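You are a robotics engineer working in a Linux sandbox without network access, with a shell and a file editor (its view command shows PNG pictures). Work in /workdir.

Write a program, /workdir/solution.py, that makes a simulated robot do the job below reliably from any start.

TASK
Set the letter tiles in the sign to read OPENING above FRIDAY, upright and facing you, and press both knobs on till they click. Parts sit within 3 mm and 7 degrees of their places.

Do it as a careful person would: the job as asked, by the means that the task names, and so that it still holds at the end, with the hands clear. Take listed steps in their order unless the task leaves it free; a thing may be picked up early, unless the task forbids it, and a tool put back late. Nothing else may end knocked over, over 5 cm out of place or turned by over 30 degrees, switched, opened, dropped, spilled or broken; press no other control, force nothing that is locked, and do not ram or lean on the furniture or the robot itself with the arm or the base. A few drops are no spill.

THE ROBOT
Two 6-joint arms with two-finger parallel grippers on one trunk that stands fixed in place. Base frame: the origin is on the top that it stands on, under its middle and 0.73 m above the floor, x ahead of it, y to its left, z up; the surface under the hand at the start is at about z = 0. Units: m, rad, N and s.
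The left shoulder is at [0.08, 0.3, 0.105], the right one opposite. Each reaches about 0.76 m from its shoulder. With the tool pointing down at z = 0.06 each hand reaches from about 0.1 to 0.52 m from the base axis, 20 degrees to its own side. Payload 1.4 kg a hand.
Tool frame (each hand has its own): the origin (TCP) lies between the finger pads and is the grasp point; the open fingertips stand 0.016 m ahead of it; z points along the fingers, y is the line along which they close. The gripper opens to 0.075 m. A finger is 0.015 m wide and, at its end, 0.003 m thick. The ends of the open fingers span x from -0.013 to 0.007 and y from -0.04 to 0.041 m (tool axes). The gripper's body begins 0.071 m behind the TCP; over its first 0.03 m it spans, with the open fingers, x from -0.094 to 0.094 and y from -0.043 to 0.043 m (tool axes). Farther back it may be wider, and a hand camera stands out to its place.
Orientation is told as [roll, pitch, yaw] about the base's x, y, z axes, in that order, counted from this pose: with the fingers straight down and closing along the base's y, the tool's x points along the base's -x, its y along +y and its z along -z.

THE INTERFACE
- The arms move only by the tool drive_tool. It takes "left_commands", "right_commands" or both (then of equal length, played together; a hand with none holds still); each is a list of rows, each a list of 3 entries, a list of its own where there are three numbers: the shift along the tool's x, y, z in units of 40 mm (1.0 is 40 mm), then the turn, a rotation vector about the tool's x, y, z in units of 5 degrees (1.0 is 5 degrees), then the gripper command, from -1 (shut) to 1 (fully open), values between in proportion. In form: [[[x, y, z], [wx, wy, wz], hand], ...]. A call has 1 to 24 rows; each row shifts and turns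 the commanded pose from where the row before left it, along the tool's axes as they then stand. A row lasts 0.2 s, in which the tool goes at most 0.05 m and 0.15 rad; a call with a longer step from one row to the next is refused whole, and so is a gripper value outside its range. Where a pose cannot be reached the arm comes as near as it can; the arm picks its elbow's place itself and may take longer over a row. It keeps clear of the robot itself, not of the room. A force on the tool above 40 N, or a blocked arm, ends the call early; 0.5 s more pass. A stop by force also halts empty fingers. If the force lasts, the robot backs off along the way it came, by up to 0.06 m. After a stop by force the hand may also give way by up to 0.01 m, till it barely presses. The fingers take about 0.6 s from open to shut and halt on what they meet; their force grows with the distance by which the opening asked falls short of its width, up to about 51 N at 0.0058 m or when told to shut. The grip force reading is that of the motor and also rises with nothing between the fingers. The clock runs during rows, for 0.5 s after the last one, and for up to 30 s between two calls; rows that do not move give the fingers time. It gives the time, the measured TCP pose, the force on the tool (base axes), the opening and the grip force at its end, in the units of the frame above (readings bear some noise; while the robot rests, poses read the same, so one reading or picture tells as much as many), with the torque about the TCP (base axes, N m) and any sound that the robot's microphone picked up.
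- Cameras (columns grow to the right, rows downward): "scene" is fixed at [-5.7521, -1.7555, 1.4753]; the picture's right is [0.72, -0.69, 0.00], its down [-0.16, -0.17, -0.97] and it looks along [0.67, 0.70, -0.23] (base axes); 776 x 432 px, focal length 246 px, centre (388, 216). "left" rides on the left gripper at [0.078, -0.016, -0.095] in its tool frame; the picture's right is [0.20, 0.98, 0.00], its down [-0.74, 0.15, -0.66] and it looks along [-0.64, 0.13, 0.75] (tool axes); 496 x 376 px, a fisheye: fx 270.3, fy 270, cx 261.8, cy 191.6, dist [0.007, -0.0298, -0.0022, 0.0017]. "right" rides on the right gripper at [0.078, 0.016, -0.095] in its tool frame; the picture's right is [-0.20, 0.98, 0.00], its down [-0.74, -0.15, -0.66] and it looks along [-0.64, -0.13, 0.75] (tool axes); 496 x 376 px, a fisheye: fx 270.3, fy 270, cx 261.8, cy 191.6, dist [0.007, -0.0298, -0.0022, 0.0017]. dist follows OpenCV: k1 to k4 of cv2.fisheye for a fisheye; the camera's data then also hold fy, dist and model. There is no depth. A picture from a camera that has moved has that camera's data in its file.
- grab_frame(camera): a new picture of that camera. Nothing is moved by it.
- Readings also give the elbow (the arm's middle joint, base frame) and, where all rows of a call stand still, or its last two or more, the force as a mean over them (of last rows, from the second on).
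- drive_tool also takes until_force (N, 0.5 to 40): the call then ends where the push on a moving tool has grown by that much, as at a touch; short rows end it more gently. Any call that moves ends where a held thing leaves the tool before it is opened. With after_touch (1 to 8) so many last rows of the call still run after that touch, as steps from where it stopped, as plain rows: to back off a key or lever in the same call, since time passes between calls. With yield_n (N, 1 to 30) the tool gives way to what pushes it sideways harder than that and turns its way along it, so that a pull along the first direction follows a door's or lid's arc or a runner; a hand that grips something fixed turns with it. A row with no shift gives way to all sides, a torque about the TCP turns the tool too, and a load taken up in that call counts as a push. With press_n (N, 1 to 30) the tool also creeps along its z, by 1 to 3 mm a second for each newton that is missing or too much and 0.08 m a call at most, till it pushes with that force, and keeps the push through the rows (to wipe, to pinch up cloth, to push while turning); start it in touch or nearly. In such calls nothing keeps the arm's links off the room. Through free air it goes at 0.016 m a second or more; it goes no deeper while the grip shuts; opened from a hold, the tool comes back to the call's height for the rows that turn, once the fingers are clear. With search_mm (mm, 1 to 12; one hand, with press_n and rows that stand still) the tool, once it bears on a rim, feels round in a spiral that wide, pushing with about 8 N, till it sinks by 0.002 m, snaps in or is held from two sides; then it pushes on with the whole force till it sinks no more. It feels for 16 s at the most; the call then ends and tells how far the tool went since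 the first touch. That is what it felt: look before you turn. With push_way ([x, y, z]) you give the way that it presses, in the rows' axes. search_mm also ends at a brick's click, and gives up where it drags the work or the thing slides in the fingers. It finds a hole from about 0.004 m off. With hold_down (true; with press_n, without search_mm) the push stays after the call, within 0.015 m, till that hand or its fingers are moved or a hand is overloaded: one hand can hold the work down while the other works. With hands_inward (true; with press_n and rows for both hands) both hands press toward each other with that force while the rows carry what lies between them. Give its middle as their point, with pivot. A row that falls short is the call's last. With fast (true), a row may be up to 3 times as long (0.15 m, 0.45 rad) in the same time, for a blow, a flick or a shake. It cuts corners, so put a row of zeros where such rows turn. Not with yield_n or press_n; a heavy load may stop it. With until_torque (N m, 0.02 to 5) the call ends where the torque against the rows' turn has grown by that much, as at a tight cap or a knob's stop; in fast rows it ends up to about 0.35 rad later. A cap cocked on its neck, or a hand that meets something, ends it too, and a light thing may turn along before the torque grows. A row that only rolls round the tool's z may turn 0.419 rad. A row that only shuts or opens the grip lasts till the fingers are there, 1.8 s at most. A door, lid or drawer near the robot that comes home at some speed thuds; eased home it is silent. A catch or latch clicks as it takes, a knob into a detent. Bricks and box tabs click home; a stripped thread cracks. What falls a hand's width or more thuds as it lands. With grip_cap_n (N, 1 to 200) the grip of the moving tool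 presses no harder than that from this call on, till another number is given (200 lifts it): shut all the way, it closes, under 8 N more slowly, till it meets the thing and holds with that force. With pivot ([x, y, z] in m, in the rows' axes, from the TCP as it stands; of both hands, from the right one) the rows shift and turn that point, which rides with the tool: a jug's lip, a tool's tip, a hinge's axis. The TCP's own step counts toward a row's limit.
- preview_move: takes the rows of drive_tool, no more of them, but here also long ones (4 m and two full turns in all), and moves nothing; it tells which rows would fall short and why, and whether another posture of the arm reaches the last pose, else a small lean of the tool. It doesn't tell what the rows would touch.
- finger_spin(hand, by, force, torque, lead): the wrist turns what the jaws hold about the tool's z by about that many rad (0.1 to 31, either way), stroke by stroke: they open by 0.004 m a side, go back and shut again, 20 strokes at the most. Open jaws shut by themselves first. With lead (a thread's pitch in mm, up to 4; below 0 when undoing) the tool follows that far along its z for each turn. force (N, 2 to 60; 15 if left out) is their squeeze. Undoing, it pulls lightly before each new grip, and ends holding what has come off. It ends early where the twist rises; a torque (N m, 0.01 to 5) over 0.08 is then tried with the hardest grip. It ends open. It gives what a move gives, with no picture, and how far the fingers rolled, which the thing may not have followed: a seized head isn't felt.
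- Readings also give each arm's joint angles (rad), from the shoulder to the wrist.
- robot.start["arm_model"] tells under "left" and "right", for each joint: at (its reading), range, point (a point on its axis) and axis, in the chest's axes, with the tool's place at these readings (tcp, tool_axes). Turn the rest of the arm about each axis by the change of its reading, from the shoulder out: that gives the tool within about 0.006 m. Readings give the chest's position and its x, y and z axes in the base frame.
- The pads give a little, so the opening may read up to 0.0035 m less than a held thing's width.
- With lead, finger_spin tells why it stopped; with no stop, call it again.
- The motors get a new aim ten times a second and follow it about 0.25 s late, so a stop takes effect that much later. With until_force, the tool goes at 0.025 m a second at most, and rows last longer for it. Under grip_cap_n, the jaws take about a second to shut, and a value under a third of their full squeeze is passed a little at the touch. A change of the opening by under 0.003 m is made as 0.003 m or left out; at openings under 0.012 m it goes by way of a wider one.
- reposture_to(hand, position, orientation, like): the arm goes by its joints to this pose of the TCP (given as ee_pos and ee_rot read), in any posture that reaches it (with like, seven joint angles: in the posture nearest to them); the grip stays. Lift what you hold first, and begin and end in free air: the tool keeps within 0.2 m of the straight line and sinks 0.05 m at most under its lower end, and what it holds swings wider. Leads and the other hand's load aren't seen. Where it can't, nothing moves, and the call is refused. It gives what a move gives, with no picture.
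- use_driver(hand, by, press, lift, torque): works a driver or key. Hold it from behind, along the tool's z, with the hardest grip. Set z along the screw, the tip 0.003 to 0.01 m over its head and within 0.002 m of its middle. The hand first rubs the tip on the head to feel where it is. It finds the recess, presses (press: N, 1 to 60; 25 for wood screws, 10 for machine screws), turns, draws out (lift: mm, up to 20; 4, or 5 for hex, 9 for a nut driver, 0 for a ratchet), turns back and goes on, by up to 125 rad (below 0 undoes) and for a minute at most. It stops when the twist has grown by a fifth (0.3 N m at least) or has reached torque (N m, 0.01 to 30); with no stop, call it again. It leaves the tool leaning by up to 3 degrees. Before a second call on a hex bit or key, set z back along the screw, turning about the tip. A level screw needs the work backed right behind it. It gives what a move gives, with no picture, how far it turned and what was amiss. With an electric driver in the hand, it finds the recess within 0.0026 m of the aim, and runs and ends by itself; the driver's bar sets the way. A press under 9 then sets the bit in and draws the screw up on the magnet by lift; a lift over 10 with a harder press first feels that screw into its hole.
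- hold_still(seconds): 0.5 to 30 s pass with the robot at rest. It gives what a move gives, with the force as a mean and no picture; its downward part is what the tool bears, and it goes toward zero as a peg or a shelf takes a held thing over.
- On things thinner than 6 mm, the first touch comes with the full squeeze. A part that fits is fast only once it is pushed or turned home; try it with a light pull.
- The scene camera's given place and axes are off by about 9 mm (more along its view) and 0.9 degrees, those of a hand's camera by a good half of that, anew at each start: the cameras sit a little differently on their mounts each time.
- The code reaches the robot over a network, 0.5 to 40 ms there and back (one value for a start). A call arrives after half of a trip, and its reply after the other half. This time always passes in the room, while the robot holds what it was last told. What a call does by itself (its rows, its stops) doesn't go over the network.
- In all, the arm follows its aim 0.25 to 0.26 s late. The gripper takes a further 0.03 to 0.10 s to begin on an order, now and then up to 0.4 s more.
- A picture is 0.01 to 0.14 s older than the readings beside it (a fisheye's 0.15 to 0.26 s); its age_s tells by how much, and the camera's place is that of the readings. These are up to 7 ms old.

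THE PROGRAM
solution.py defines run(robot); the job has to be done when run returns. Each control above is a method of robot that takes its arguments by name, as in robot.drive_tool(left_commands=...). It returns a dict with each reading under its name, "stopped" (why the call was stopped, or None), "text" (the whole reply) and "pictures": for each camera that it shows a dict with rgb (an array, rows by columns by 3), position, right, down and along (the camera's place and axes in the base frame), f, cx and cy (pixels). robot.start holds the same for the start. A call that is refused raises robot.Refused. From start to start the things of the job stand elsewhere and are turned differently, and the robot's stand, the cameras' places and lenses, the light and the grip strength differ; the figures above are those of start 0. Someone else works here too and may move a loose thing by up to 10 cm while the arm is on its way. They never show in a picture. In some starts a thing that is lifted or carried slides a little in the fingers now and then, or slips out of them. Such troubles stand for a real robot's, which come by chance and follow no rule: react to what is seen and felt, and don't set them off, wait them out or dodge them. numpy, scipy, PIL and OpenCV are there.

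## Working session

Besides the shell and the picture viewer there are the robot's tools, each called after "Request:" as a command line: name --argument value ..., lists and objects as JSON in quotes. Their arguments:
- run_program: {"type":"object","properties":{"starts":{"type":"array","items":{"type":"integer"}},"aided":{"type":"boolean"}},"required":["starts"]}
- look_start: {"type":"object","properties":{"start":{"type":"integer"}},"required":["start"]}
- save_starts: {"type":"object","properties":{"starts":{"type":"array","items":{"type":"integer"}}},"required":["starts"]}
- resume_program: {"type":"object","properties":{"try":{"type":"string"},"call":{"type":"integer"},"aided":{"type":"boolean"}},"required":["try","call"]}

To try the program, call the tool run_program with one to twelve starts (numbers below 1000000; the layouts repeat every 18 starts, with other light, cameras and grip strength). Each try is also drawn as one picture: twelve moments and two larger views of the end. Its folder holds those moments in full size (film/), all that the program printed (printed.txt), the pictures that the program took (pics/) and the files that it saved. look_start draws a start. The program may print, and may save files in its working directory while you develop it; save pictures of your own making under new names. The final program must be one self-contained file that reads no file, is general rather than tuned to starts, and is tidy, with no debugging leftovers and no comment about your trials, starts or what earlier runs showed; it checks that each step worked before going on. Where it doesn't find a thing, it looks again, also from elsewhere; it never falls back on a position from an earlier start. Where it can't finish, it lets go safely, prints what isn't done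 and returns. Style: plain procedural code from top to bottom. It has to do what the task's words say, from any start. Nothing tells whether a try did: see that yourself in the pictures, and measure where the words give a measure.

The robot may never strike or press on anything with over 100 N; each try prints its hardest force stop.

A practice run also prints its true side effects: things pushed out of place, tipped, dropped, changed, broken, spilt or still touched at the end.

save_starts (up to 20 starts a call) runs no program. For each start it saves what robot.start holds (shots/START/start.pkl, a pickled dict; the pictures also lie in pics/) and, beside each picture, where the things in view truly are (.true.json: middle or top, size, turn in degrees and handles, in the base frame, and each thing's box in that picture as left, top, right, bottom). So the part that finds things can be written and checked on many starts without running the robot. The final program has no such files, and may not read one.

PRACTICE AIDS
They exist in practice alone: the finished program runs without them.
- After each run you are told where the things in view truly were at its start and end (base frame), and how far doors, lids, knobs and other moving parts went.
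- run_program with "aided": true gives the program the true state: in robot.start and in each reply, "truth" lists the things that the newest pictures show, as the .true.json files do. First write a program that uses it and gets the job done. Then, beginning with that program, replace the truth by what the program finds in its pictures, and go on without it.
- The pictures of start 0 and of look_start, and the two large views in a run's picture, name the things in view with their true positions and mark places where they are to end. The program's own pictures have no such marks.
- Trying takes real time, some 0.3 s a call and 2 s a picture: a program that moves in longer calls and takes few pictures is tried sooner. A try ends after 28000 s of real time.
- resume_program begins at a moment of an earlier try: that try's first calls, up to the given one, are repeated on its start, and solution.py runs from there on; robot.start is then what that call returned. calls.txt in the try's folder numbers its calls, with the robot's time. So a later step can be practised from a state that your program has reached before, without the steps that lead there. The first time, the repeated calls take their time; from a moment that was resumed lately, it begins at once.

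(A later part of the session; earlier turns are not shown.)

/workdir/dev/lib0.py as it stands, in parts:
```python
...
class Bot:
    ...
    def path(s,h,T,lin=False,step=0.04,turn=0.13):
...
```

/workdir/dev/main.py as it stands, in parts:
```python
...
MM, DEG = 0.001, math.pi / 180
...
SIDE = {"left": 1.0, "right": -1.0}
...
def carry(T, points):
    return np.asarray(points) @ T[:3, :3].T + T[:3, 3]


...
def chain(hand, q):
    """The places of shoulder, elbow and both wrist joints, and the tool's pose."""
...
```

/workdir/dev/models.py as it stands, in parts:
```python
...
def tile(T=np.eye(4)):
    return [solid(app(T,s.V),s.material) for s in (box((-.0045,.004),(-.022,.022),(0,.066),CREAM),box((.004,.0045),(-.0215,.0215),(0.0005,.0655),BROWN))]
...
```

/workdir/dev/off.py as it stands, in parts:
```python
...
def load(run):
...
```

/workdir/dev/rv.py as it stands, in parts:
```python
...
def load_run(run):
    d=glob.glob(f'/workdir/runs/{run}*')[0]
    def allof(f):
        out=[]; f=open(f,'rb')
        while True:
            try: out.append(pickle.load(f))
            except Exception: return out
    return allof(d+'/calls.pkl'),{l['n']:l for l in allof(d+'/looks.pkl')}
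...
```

View /tmp/v.png

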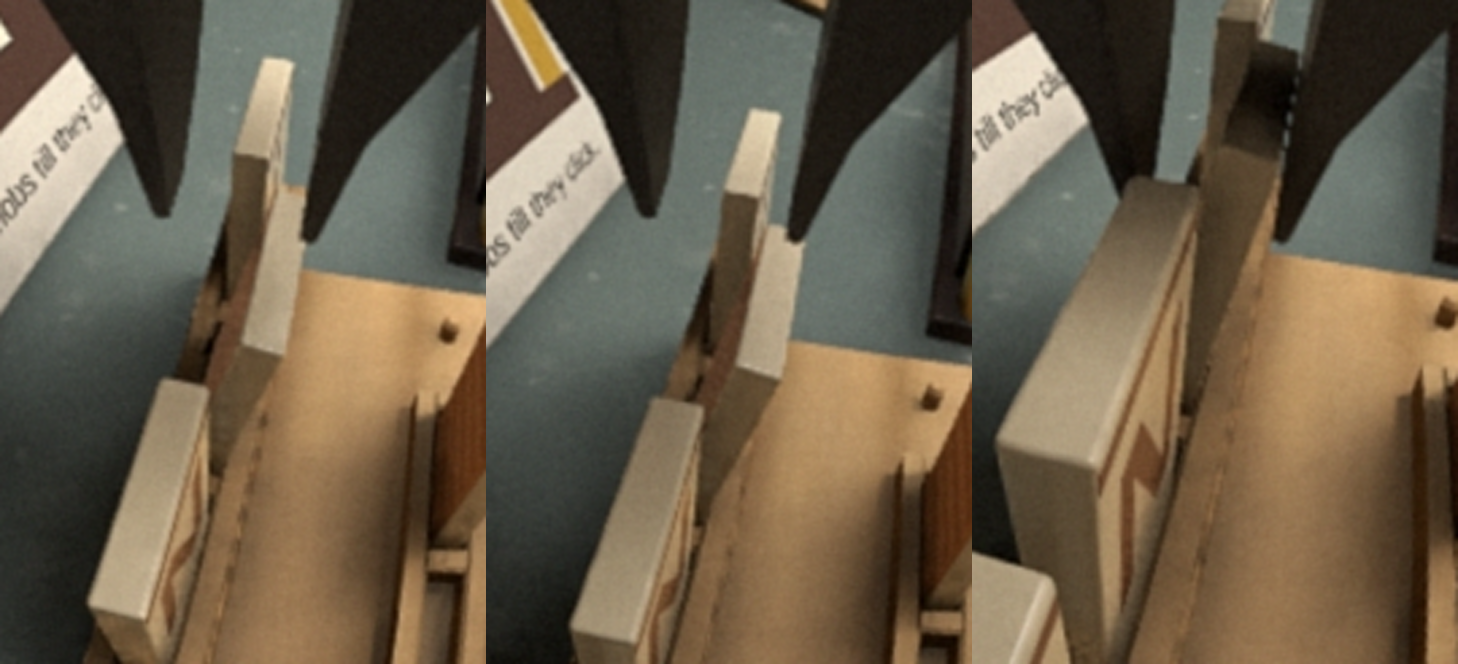

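```bash
cd /workdir/dev; cat > t52.py <<'EOF'
from rv import *
np.set_printoptions(precision=3,suppress=True,linewidth=200)
for run,n,h in (('021_start157',456,'right'),('017_start110',389,'left'),('018_start131',612,'right'),('016_start55',65,'left')):
    calls,looks=load_run(run)
    print(run)
    for k in range(n-3,n+1):
        name,kw,r=calls[k]
        if isinstance(r,dict) and h+'_ee_pos' in r:
            print(k,name,len(kw.get(h+'_commands',[])),r['clock'],r[h+'_ee_pos'],r[h+'_ee_rot'],r[h+'_wrist_force'],r[h+'_opening'],r[h+'_gripper_force'],r.get('heard'),r['stopped'])
EOF
python3 t52.py; cd ..; grep -h "pic.note\|held " /dev/null; for d in runs/02[01]_start* runs/018_start*; do awk -v d=$d '/ seat (left|right) /{ n=NF; drop=$(n-5); if (drop>3.5 && $(n-4)>0.4) c++ } END{print d, c+0}' $d/log.txt; done | awk '$2>0' | head -30
```

```text
021_start157
453 drive_tool 6 761.2 [0.1504, -0.0101, 0.0814] [-0.061, 0.021, 2.508] [-1.0, 0.2, -2.0] 0.0245 54.7 None None
455 drive_tool 24 767.0 [0.2574, -0.4675, 0.1209] [-0.126, -0.053, 0.468] [-0.5, 0.1, 0.4] 0.0245 55.1 None None
456 drive_tool 7 768.6 [0.1778, -0.5143, 0.073] [-0.07, -0.007, 0.105] [0.9, 0.4, 1.3] 0.0 37.4 None stopped in row 6 (right hand): the held thing left the tool; the commanded pose is now the measured one
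017_start110
386 drive_tool 7 573.9 [0.1417, -0.1198, 0.0209] [-0.018, -0.071, -0.853] [-0.5, -0.6, 1.5] 0.0394 0.0 None None
387 drive_tool 3 575.0 [0.1418, -0.1202, 0.0197] [-0.019, -0.073, -0.854] [-0.1, -1.1, 5.8] 0.0394 0.1 None None
388 drive_tool 3 576.3 [0.1421, -0.1201, 0.0197] [-0.019, -0.073, -0.85] [-0.1, -1.8, 5.7] 0.0246 59.9 None None
389 drive_tool 7 578.7 [0.1405, -0.1139, 0.0822] [-0.014, -0.061, -0.85] [-0.4, 1.3, 0.3] 0.0 44.0 None stopped in row 7 (left hand): the held thing left the tool; the commanded pose is now the measured one
018_start131
609 drive_tool 5 958.2 [0.1456, -0.0174, 0.0209] [-0.026, -0.033, 2.335] [0.6, 1.9, 7.1] 0.0396 0.1 None None
611 drive_tool 3 960.2 [0.1448, -0.0195, 0.0203] [-0.018, -0.031, 2.334] [-0.9, 1.5, 7.2] 0.0244 51.5 None None
612 drive_tool 6 961.9 [0.147, -0.0223, 0.0826] [-0.016, -0.03, 2.33] [0.4, -0.3, -1.3] 0.0 40.3 None stopped in row 5 (right hand): the held thing left the tool; the commanded pose is now the measured one
016_start55
62 drive_tool 3 103.7 [0.4152, 0.0001, 0.0197] [-0.044, -0.293, 0.251] [-1.6, 2.7, 2.4] 0.0248 49.4 None None
63 drive_tool 6 105.4 [0.4125, 0.002, 0.0687] [-0.025, -0.276, 0.242] [-2.0, 1.9, -3.0] 0.0248 50.3 None None
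65 drive_tool 24 111.3 [0.2538, 0.5307, 0.1072] [-0.091, -0.251, 2.131] [0.9, 0.2, 1.0] 0.0 39.0 None stopped in row 24 (left hand): the held thing left the tool; the commanded pose is now the measured one
runs/020_start132 4
runs/020_start136 2
runs/020_start144 2
runs/021_start150 3
runs/021_start152 3
runs/021_start154 2
runs/021_start155 2
runs/021_start157 4
runs/018_start135 1
```

```bash
cd /workdir/dev; cat > t53.py <<'EOF'
from rv import *
import os
np.set_printoptions(precision=0,suppress=True,linewidth=200)
ALL=[]
for d in sorted(glob.glob('/workdir/runs/01[5-9]_start*')+glob.glob('/workdir/runs/02[01]_start*')):
    if not os.path.exists(d+'/calls.pkl'): continue
    f=open(d+'/calls.pkl','rb'); n=-1
    while True:
        try: name,kw,r=pickle.load(f); n+=1
        except Exception: break
        if name!='drive_tool' or not isinstance(r,dict): continue
        for h in SIDE:
            if h+'_commands' in kw:
                q=np.delete(r[h+'_joint angles'],2); hit=[v for k,v in r.items() if 'out of reach' in k and h in k]
                ALL.append((d,n,h,q,r[h+'_opening'],hit))
                if hit:
                    j,T=chain(h,q)
                    print(os.path.basename(d),n,h[0],q/DEG,'tcp',T[:3,3]/MM,'wrist',j[3]/MM,'bend',j[2]/MM,'elbow',j[1]/MM,hit[0][:70].split(':')[-1])
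pickle.dump(ALL,open('/tmp/allq.pkl','wb'))
EOF
python3 t53.py
```

```text
016_start55 43 r [-74.  -3. 128.  77.  79.  19.] tcp [ 136. -394.   75.] wrist [ 120. -504.  206.] bend [ 128. -532.  274.] elbow [  62. -308.  369.]  the arm would meet the robot's body; short by 0.004 m 
016_start55 46 r [-107.  -14.  141.   76.   69.   36.] tcp [ 121. -390.   73.] wrist [  13. -452.  191.] bend [   4. -480.  259.] elbow [  72. -260.  362.]  the arm would meet the robot's body; short by 0.003 m 
016_start55 49 r [-110.  -14.  142.   77.   68.   38.] tcp [ 121. -389.   74.] wrist [   7. -445.  189.] bend [  -4. -474.  257.] elbow [  75. -258.  361.]  the arm would meet the robot's body; short by 0.004 m an
016_start55 52 r [-111.  -15.  142.   77.   67.   38.] tcp [ 122. -389.   76.] wrist [   6. -443.  192.] bend [  -5. -472.  259.] elbow [  77. -256.  360.]  the arm would meet the robot's body; short by 0.006 m an
017_start109 85 r [-69. -31. 155.  56.  57.  85.] tcp [ 220. -363.   55.] wrist [ 103. -413.  170.] bend [ 104. -413.  245.] elbow [  18. -192.  332.]  the arm would meet the robot's body; short by 0.005 m an
017_start120 367 l [ 92.   0. 131.  45. 109. -92.] tcp [146.  34.  37.] wrist [ 50.  50. 179.] bend [ 50.  56. 253.] elbow [ 59. 279. 369.]  the arm would meet the robot's body; short by 0.005 m an
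017_start121 130 l [ 90.  29.  96.  82. 114. -39.] tcp [154.  46.  67.] wrist [ 62. -49. 177.] bend [ 62. -82. 243.] elbow [ 61. 152. 336.]  the arm would meet the robot's body; short by 0.007 m an
017_start124 107 l [ 93.  23. 110.  46. 127. -87.] tcp [174. -51.  41.] wrist [ 40. -44. 148.] bend [ 40. -44. 222.] elbow [ 53. 175. 347.]  the arm would meet the robot's body; short by 0.006 m an
018_start126 549 r [ 94.  17. 118.  68. 115. -36.] tcp [141. -98.  45.] wrist [ 42. -17. 160.] bend [ 40.  12. 228.] elbow [  54. -203.  358.]  the arm would meet the robot's body; short by 0.007 m an
018_start129 378 l [ 91.  30.  95.  83. 115. -39.] tcp [148.  39.  71.] wrist [ 51. -53. 179.] bend [ 51. -86. 245.] elbow [ 56. 150. 334.]  the arm would meet the robot's body; short by 0.01 m and
018_start129 458 r [ 93.  20. 113.  72. 116. -38.] tcp [146. -85.  56.] wrist [ 42.  -2. 165.] bend [ 40.  30. 232.] elbow [  54. -191.  354.]  the arm would meet the robot's body; short by 0.007 m an
018_start129 488 r [ 92.  34.  88.  83. 116. -38.] tcp [148. -10.  69.] wrist [ 47.  76. 177.] bend [ 46. 108. 244.] elbow [  54. -131.  323.]  the arm would meet the robot's body; short by 0.005 m an
018_start131 483 r [ 91.  20. 114.  71. 114. -38.] tcp [147. -92.  45.] wrist [ 53.  -4. 159.] bend [ 52.  27. 226.] elbow [  57. -190.  353.]  the arm would meet the robot's body; short by 0.008 m an
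018_start131 571 r [ 91.  20. 113.  72. 113. -37.] tcp [145. -92.  49.] wrist [ 53.  -2. 162.] bend [ 52.  29. 229.] elbow [  57. -190.  353.]  the arm would meet the robot's body; short by 0.006 m an
018_start131 601 r [ 91.  33.  89.  83. 114. -37.] tcp [146. -19.  68.] wrist [ 54.  72. 180.] bend [ 53. 104. 247.] elbow [  57. -136.  326.]  the arm would meet the robot's body; short by 0.005 m an
018_start133 537 r [ 92.  19. 109.  75. 114. -34.] tcp [141. -81.  67.] wrist [ 48.   5. 183.] bend [ 47.  34. 251.] elbow [  56. -195.  355.]  the arm would meet the robot's body; short by 0.01 m and
018_start133 726 r [ 91.  33.  91.  79. 115. -36.] tcp [148. -12.  58.] wrist [ 54.  72. 175.] bend [ 53. 100. 244.] elbow [  57. -138.  327.]  the arm would meet the robot's body; short by 0.008 m an
018_start134 442 r [ 90.  21. 119.  65. 114. -45.] tcp [ 156. -101.   23.] wrist [ 61. -13. 136.] bend [ 62.  18. 203.] elbow [  61. -185.  351.]  the arm would meet the robot's body; short by 0.007 m an
018_start136 786 r [ 92.  21. 113.  73. 113. -41.] tcp [145. -93.  46.] wrist [ 50.  -2. 156.] bend [ 48.  32. 221.] elbow [  56. -184.  351.]  the arm would meet the robot's body; short by 0.005 m an
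020_start130 221 r [ 25.   6. 101.  72.  93. 114.] tcp [ 339. -136.  111.] wrist [ 333. -174.  279.] bend [ 332. -174.  353.] elbow [ 103. -280.  368.]  the arm can't take that pose from this posture; short by
020_start130 492 r [  90.    9.  136.   20.  124. -110.] tcp [189.  15.  25.] wrist [ 61. -29. 131.] bend [ 61. -49. 202.] elbow [  60. -241.  366.]  the arm would meet the robot's body; short by 0.003 m an
020_start136 499 r [ 92.  21. 113.  73. 113. -43.] tcp [147. -94.  46.] wrist [ 51.  -2. 156.] bend [ 50.  32. 221.] elbow [  57. -184.  351.]  the arm would meet the robot's body; short by 0.011 m an
020_start136 550 r [  83.  -24.  149.   54.  107. -103.] tcp [ 168. -148.   37.] wrist [  79. -151.  183.] bend [  78. -153.  257.] elbow [  49. -388.  346.]  the arm would meet the robot's body; short by 0.004 m an
020_start141 446 l [ 89.  23. 116.  68. 113. -39.] tcp [153. 101.  27.] wrist [ 65.   5. 138.] bend [ 65. -29. 204.] elbow [ 62. 178. 349.]  the arm would meet the robot's body; short by 0.005 m an
020_start144 406 r [ 93.  18. 119.  65. 116. -39.] tcp [149. -94.  35.] wrist [ 47. -15. 149.] bend [ 46.  13. 217.] elbow [  55. -197.  356.]  the arm would meet the robot's body; short by 0.01 m and
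020_start145 483 r [-70. -32. 154.  57.  57.  84.] tcp [ 220. -367.   62.] wrist [ 101. -413.  177.] bend [ 100. -411.  251.] elbow [  18. -185.  328.]  the arm would meet the robot's body; short by 0.012 m an
020_start145 514 l [ 90.  21. 114.  70. 114. -38.] tcp [152.  90.  41.] wrist [ 58.   1. 154.] bend [ 58. -30. 221.] elbow [ 59. 186. 352.]  the arm would meet the robot's body; short by 0.01 m and
020_start146 330 l [ 63.  38.  64.  56.  81. -24.] tcp [ 273. -137.   77.] wrist [ 269. -113.  247.] bend [257. -89. 316.] elbow [143. 136. 312.]  the arm can't take that pose from this posture; short by
020_start146 729 r [ 94.  23. 106.  58. 127. -86.] tcp [174.  35.  64.] wrist [ 38.  41. 169.] bend [ 38.  49. 242.] elbow [  52. -179.  349.]  the arm would meet the robot's body; short by 0.007 m an
021_start156 493 r [ 94.  31. 100.  51. 123. -80.] tcp [159.  73.  24.] wrist [ 32.  77. 139.] bend [ 32.  80. 213.] elbow [  48. -143.  330.]  the arm would meet the robot's body; short by 0.003 m an
021_start157 440 r [ 93.  32.  90.  81. 115. -45.] tcp [144.  -4.  67.] wrist [ 42.  72. 182.] bend [ 40. 100. 251.] elbow [  52. -140.  329.]  the arm would meet the robot's body; short by 0.004 m an
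021_start162 410 r [ 92.  18. 121.  63. 116. -39.] tcp [ 150. -102.   27.] wrist [ 49. -22. 141.] bend [ 48.   7. 209.] elbow [  56. -198.  356.]  the arm would meet the robot's body; short by 0.003 m an
```

```bash
cd /workdir/dev; cat > t54.py <<'EOF'
from rv import *
import main as M
np.set_printoptions(precision=0,suppress=True,linewidth=200)
ALL=pickle.load(open('/tmp/allq.pkl','rb'))
rows=[]
for d,n,h,q,op,hit in ALL:
    if q[0]>75*DEG and (not hit or 'body' in hit[0]):
        j,T=chain(h,q)
        if T[2,3]<0.2: rows.append((bool(hit),h,q,j,T))
print(len(rows),sum(r[0] for r in rows))
# search a point in the tool frame whose least x separates hits from the rest
best=[]
hit=np.array([r[0] and r[2][0]>85*DEG for r in rows]); free=~np.array([r[0] for r in rows])
Ts=np.array([r[4] for r in rows]); sg=np.array([SIDE[r[1]] for r in rows])
for mirror in (0,1):
  for x in range(-140,141,10):
    for y in range(-100,101,10):
      for z in range(-260,21,10):
        p=np.tile(np.array([x,y,z,1000.])/1000,(len(rows),1))
        if mirror: p[:,1]*=sg
        X=np.einsum('nj,nj->n',Ts[:,0],p)
        m=np.median(X[hit]); best.append(((X[free]<m).sum()+X[hit].std()*3000,mirror,x,y,z,m,X[hit].std(),(X[free]<m).sum()))
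for b in sorted(best)[:12]: print(b)
EOF
python3 t54.py
```

```text
899 24
(np.float64(56.67602313867776), 0, -10, 0, -70, np.float64(0.11250573171650723), np.float64(0.007892007712892588), np.int64(33))
(np.float64(56.67602313867776), 1, -10, 0, -70, np.float64(0.11250573171650723), np.float64(0.007892007712892588), np.int64(33))
(np.float64(56.69557321296733), 0, -20, 0, -80, np.float64(0.10225958919667746), np.float64(0.007231857737655779), np.int64(35))
(np.float64(56.69557321296733), 1, -20, 0, -80, np.float64(0.10225958919667746), np.float64(0.007231857737655779), np.int64(35))
(np.float64(56.80520234268557), 0, -10, 0, -50, np.float64(0.12047458832369454), np.float64(0.008601734114228522), np.int64(31))
(np.float64(56.80520234268557), 1, -10, 0, -50, np.float64(0.12047458832369454), np.float64(0.008601734114228522), np.int64(31))
(np.float64(57.48934232930747), 0, -20, 0, -70, np.float64(0.10641718671921643), np.float64(0.007496447443102489), np.int64(35))
(np.float64(57.48934232930747), 1, -20, 0, -70, np.float64(0.10641718671921643), np.float64(0.007496447443102489), np.int64(35))
(np.float64(57.6817439736833), 0, -10, 0, -60, np.float64(0.11681089401171751), np.float64(0.008227247991227765), np.int64(33))
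(np.float64(57.6817439736833), 1, -10, 0, -60, np.float64(0.11681089401171751), np.float64(0.008227247991227765), np.int64(33))
(np.float64(57.80362309347363), 0, -10, 0, -80, np.float64(0.10809919690251316), np.float64(0.007601207697824545), np.int64(35))
(np.float64(57.80362309347363), 1, -10, 0, -80, np.float64(0.10809919690251316), np.float64(0.007601207697824545), np.int64(35))
```

```bash
cd /workdir/dev; cat > t54.py <<'EOF'
from rv import *
import main as M
ALL=pickle.load(open('/tmp/allq.pkl','rb'))
im=np.full((900,1500,3),255,np.uint8)
for pas in (0,1):
 for d,n,h,q,op,hit in ALL:
    if bool(hit)!=pas or hit and 'body' not in hit[0]: continue
    j,T=chain(h,q)
    p=carry(T,(-0.015,0,-0.075)); y=p[1]*SIDE[h]
    c=(0,0,255) if hit else (0,160,0) if p[2]<0.13 else (220,150,0) if p[2]<0.2 else (200,200,200)
    cv2.circle(im,(int(750+(y-0.2)*2000),int(850-p[0]*2500)),5 if hit else 2,c,-1)
for x in np.arange(0,0.35,0.05): cv2.putText(im,'%.2f'%x,(0,int(850-x*2500)),0,0.5,(0,0,0))
for y in np.arange(-0.15,0.6,0.05): cv2.putText(im,'%.2f'%y,(int(750+(y-0.2)*2000),890),0,0.5,(0,0,0))
cv2.imwrite('/tmp/v.png',im)
EOF
python3 t54.py
```

```text
(no output)
```

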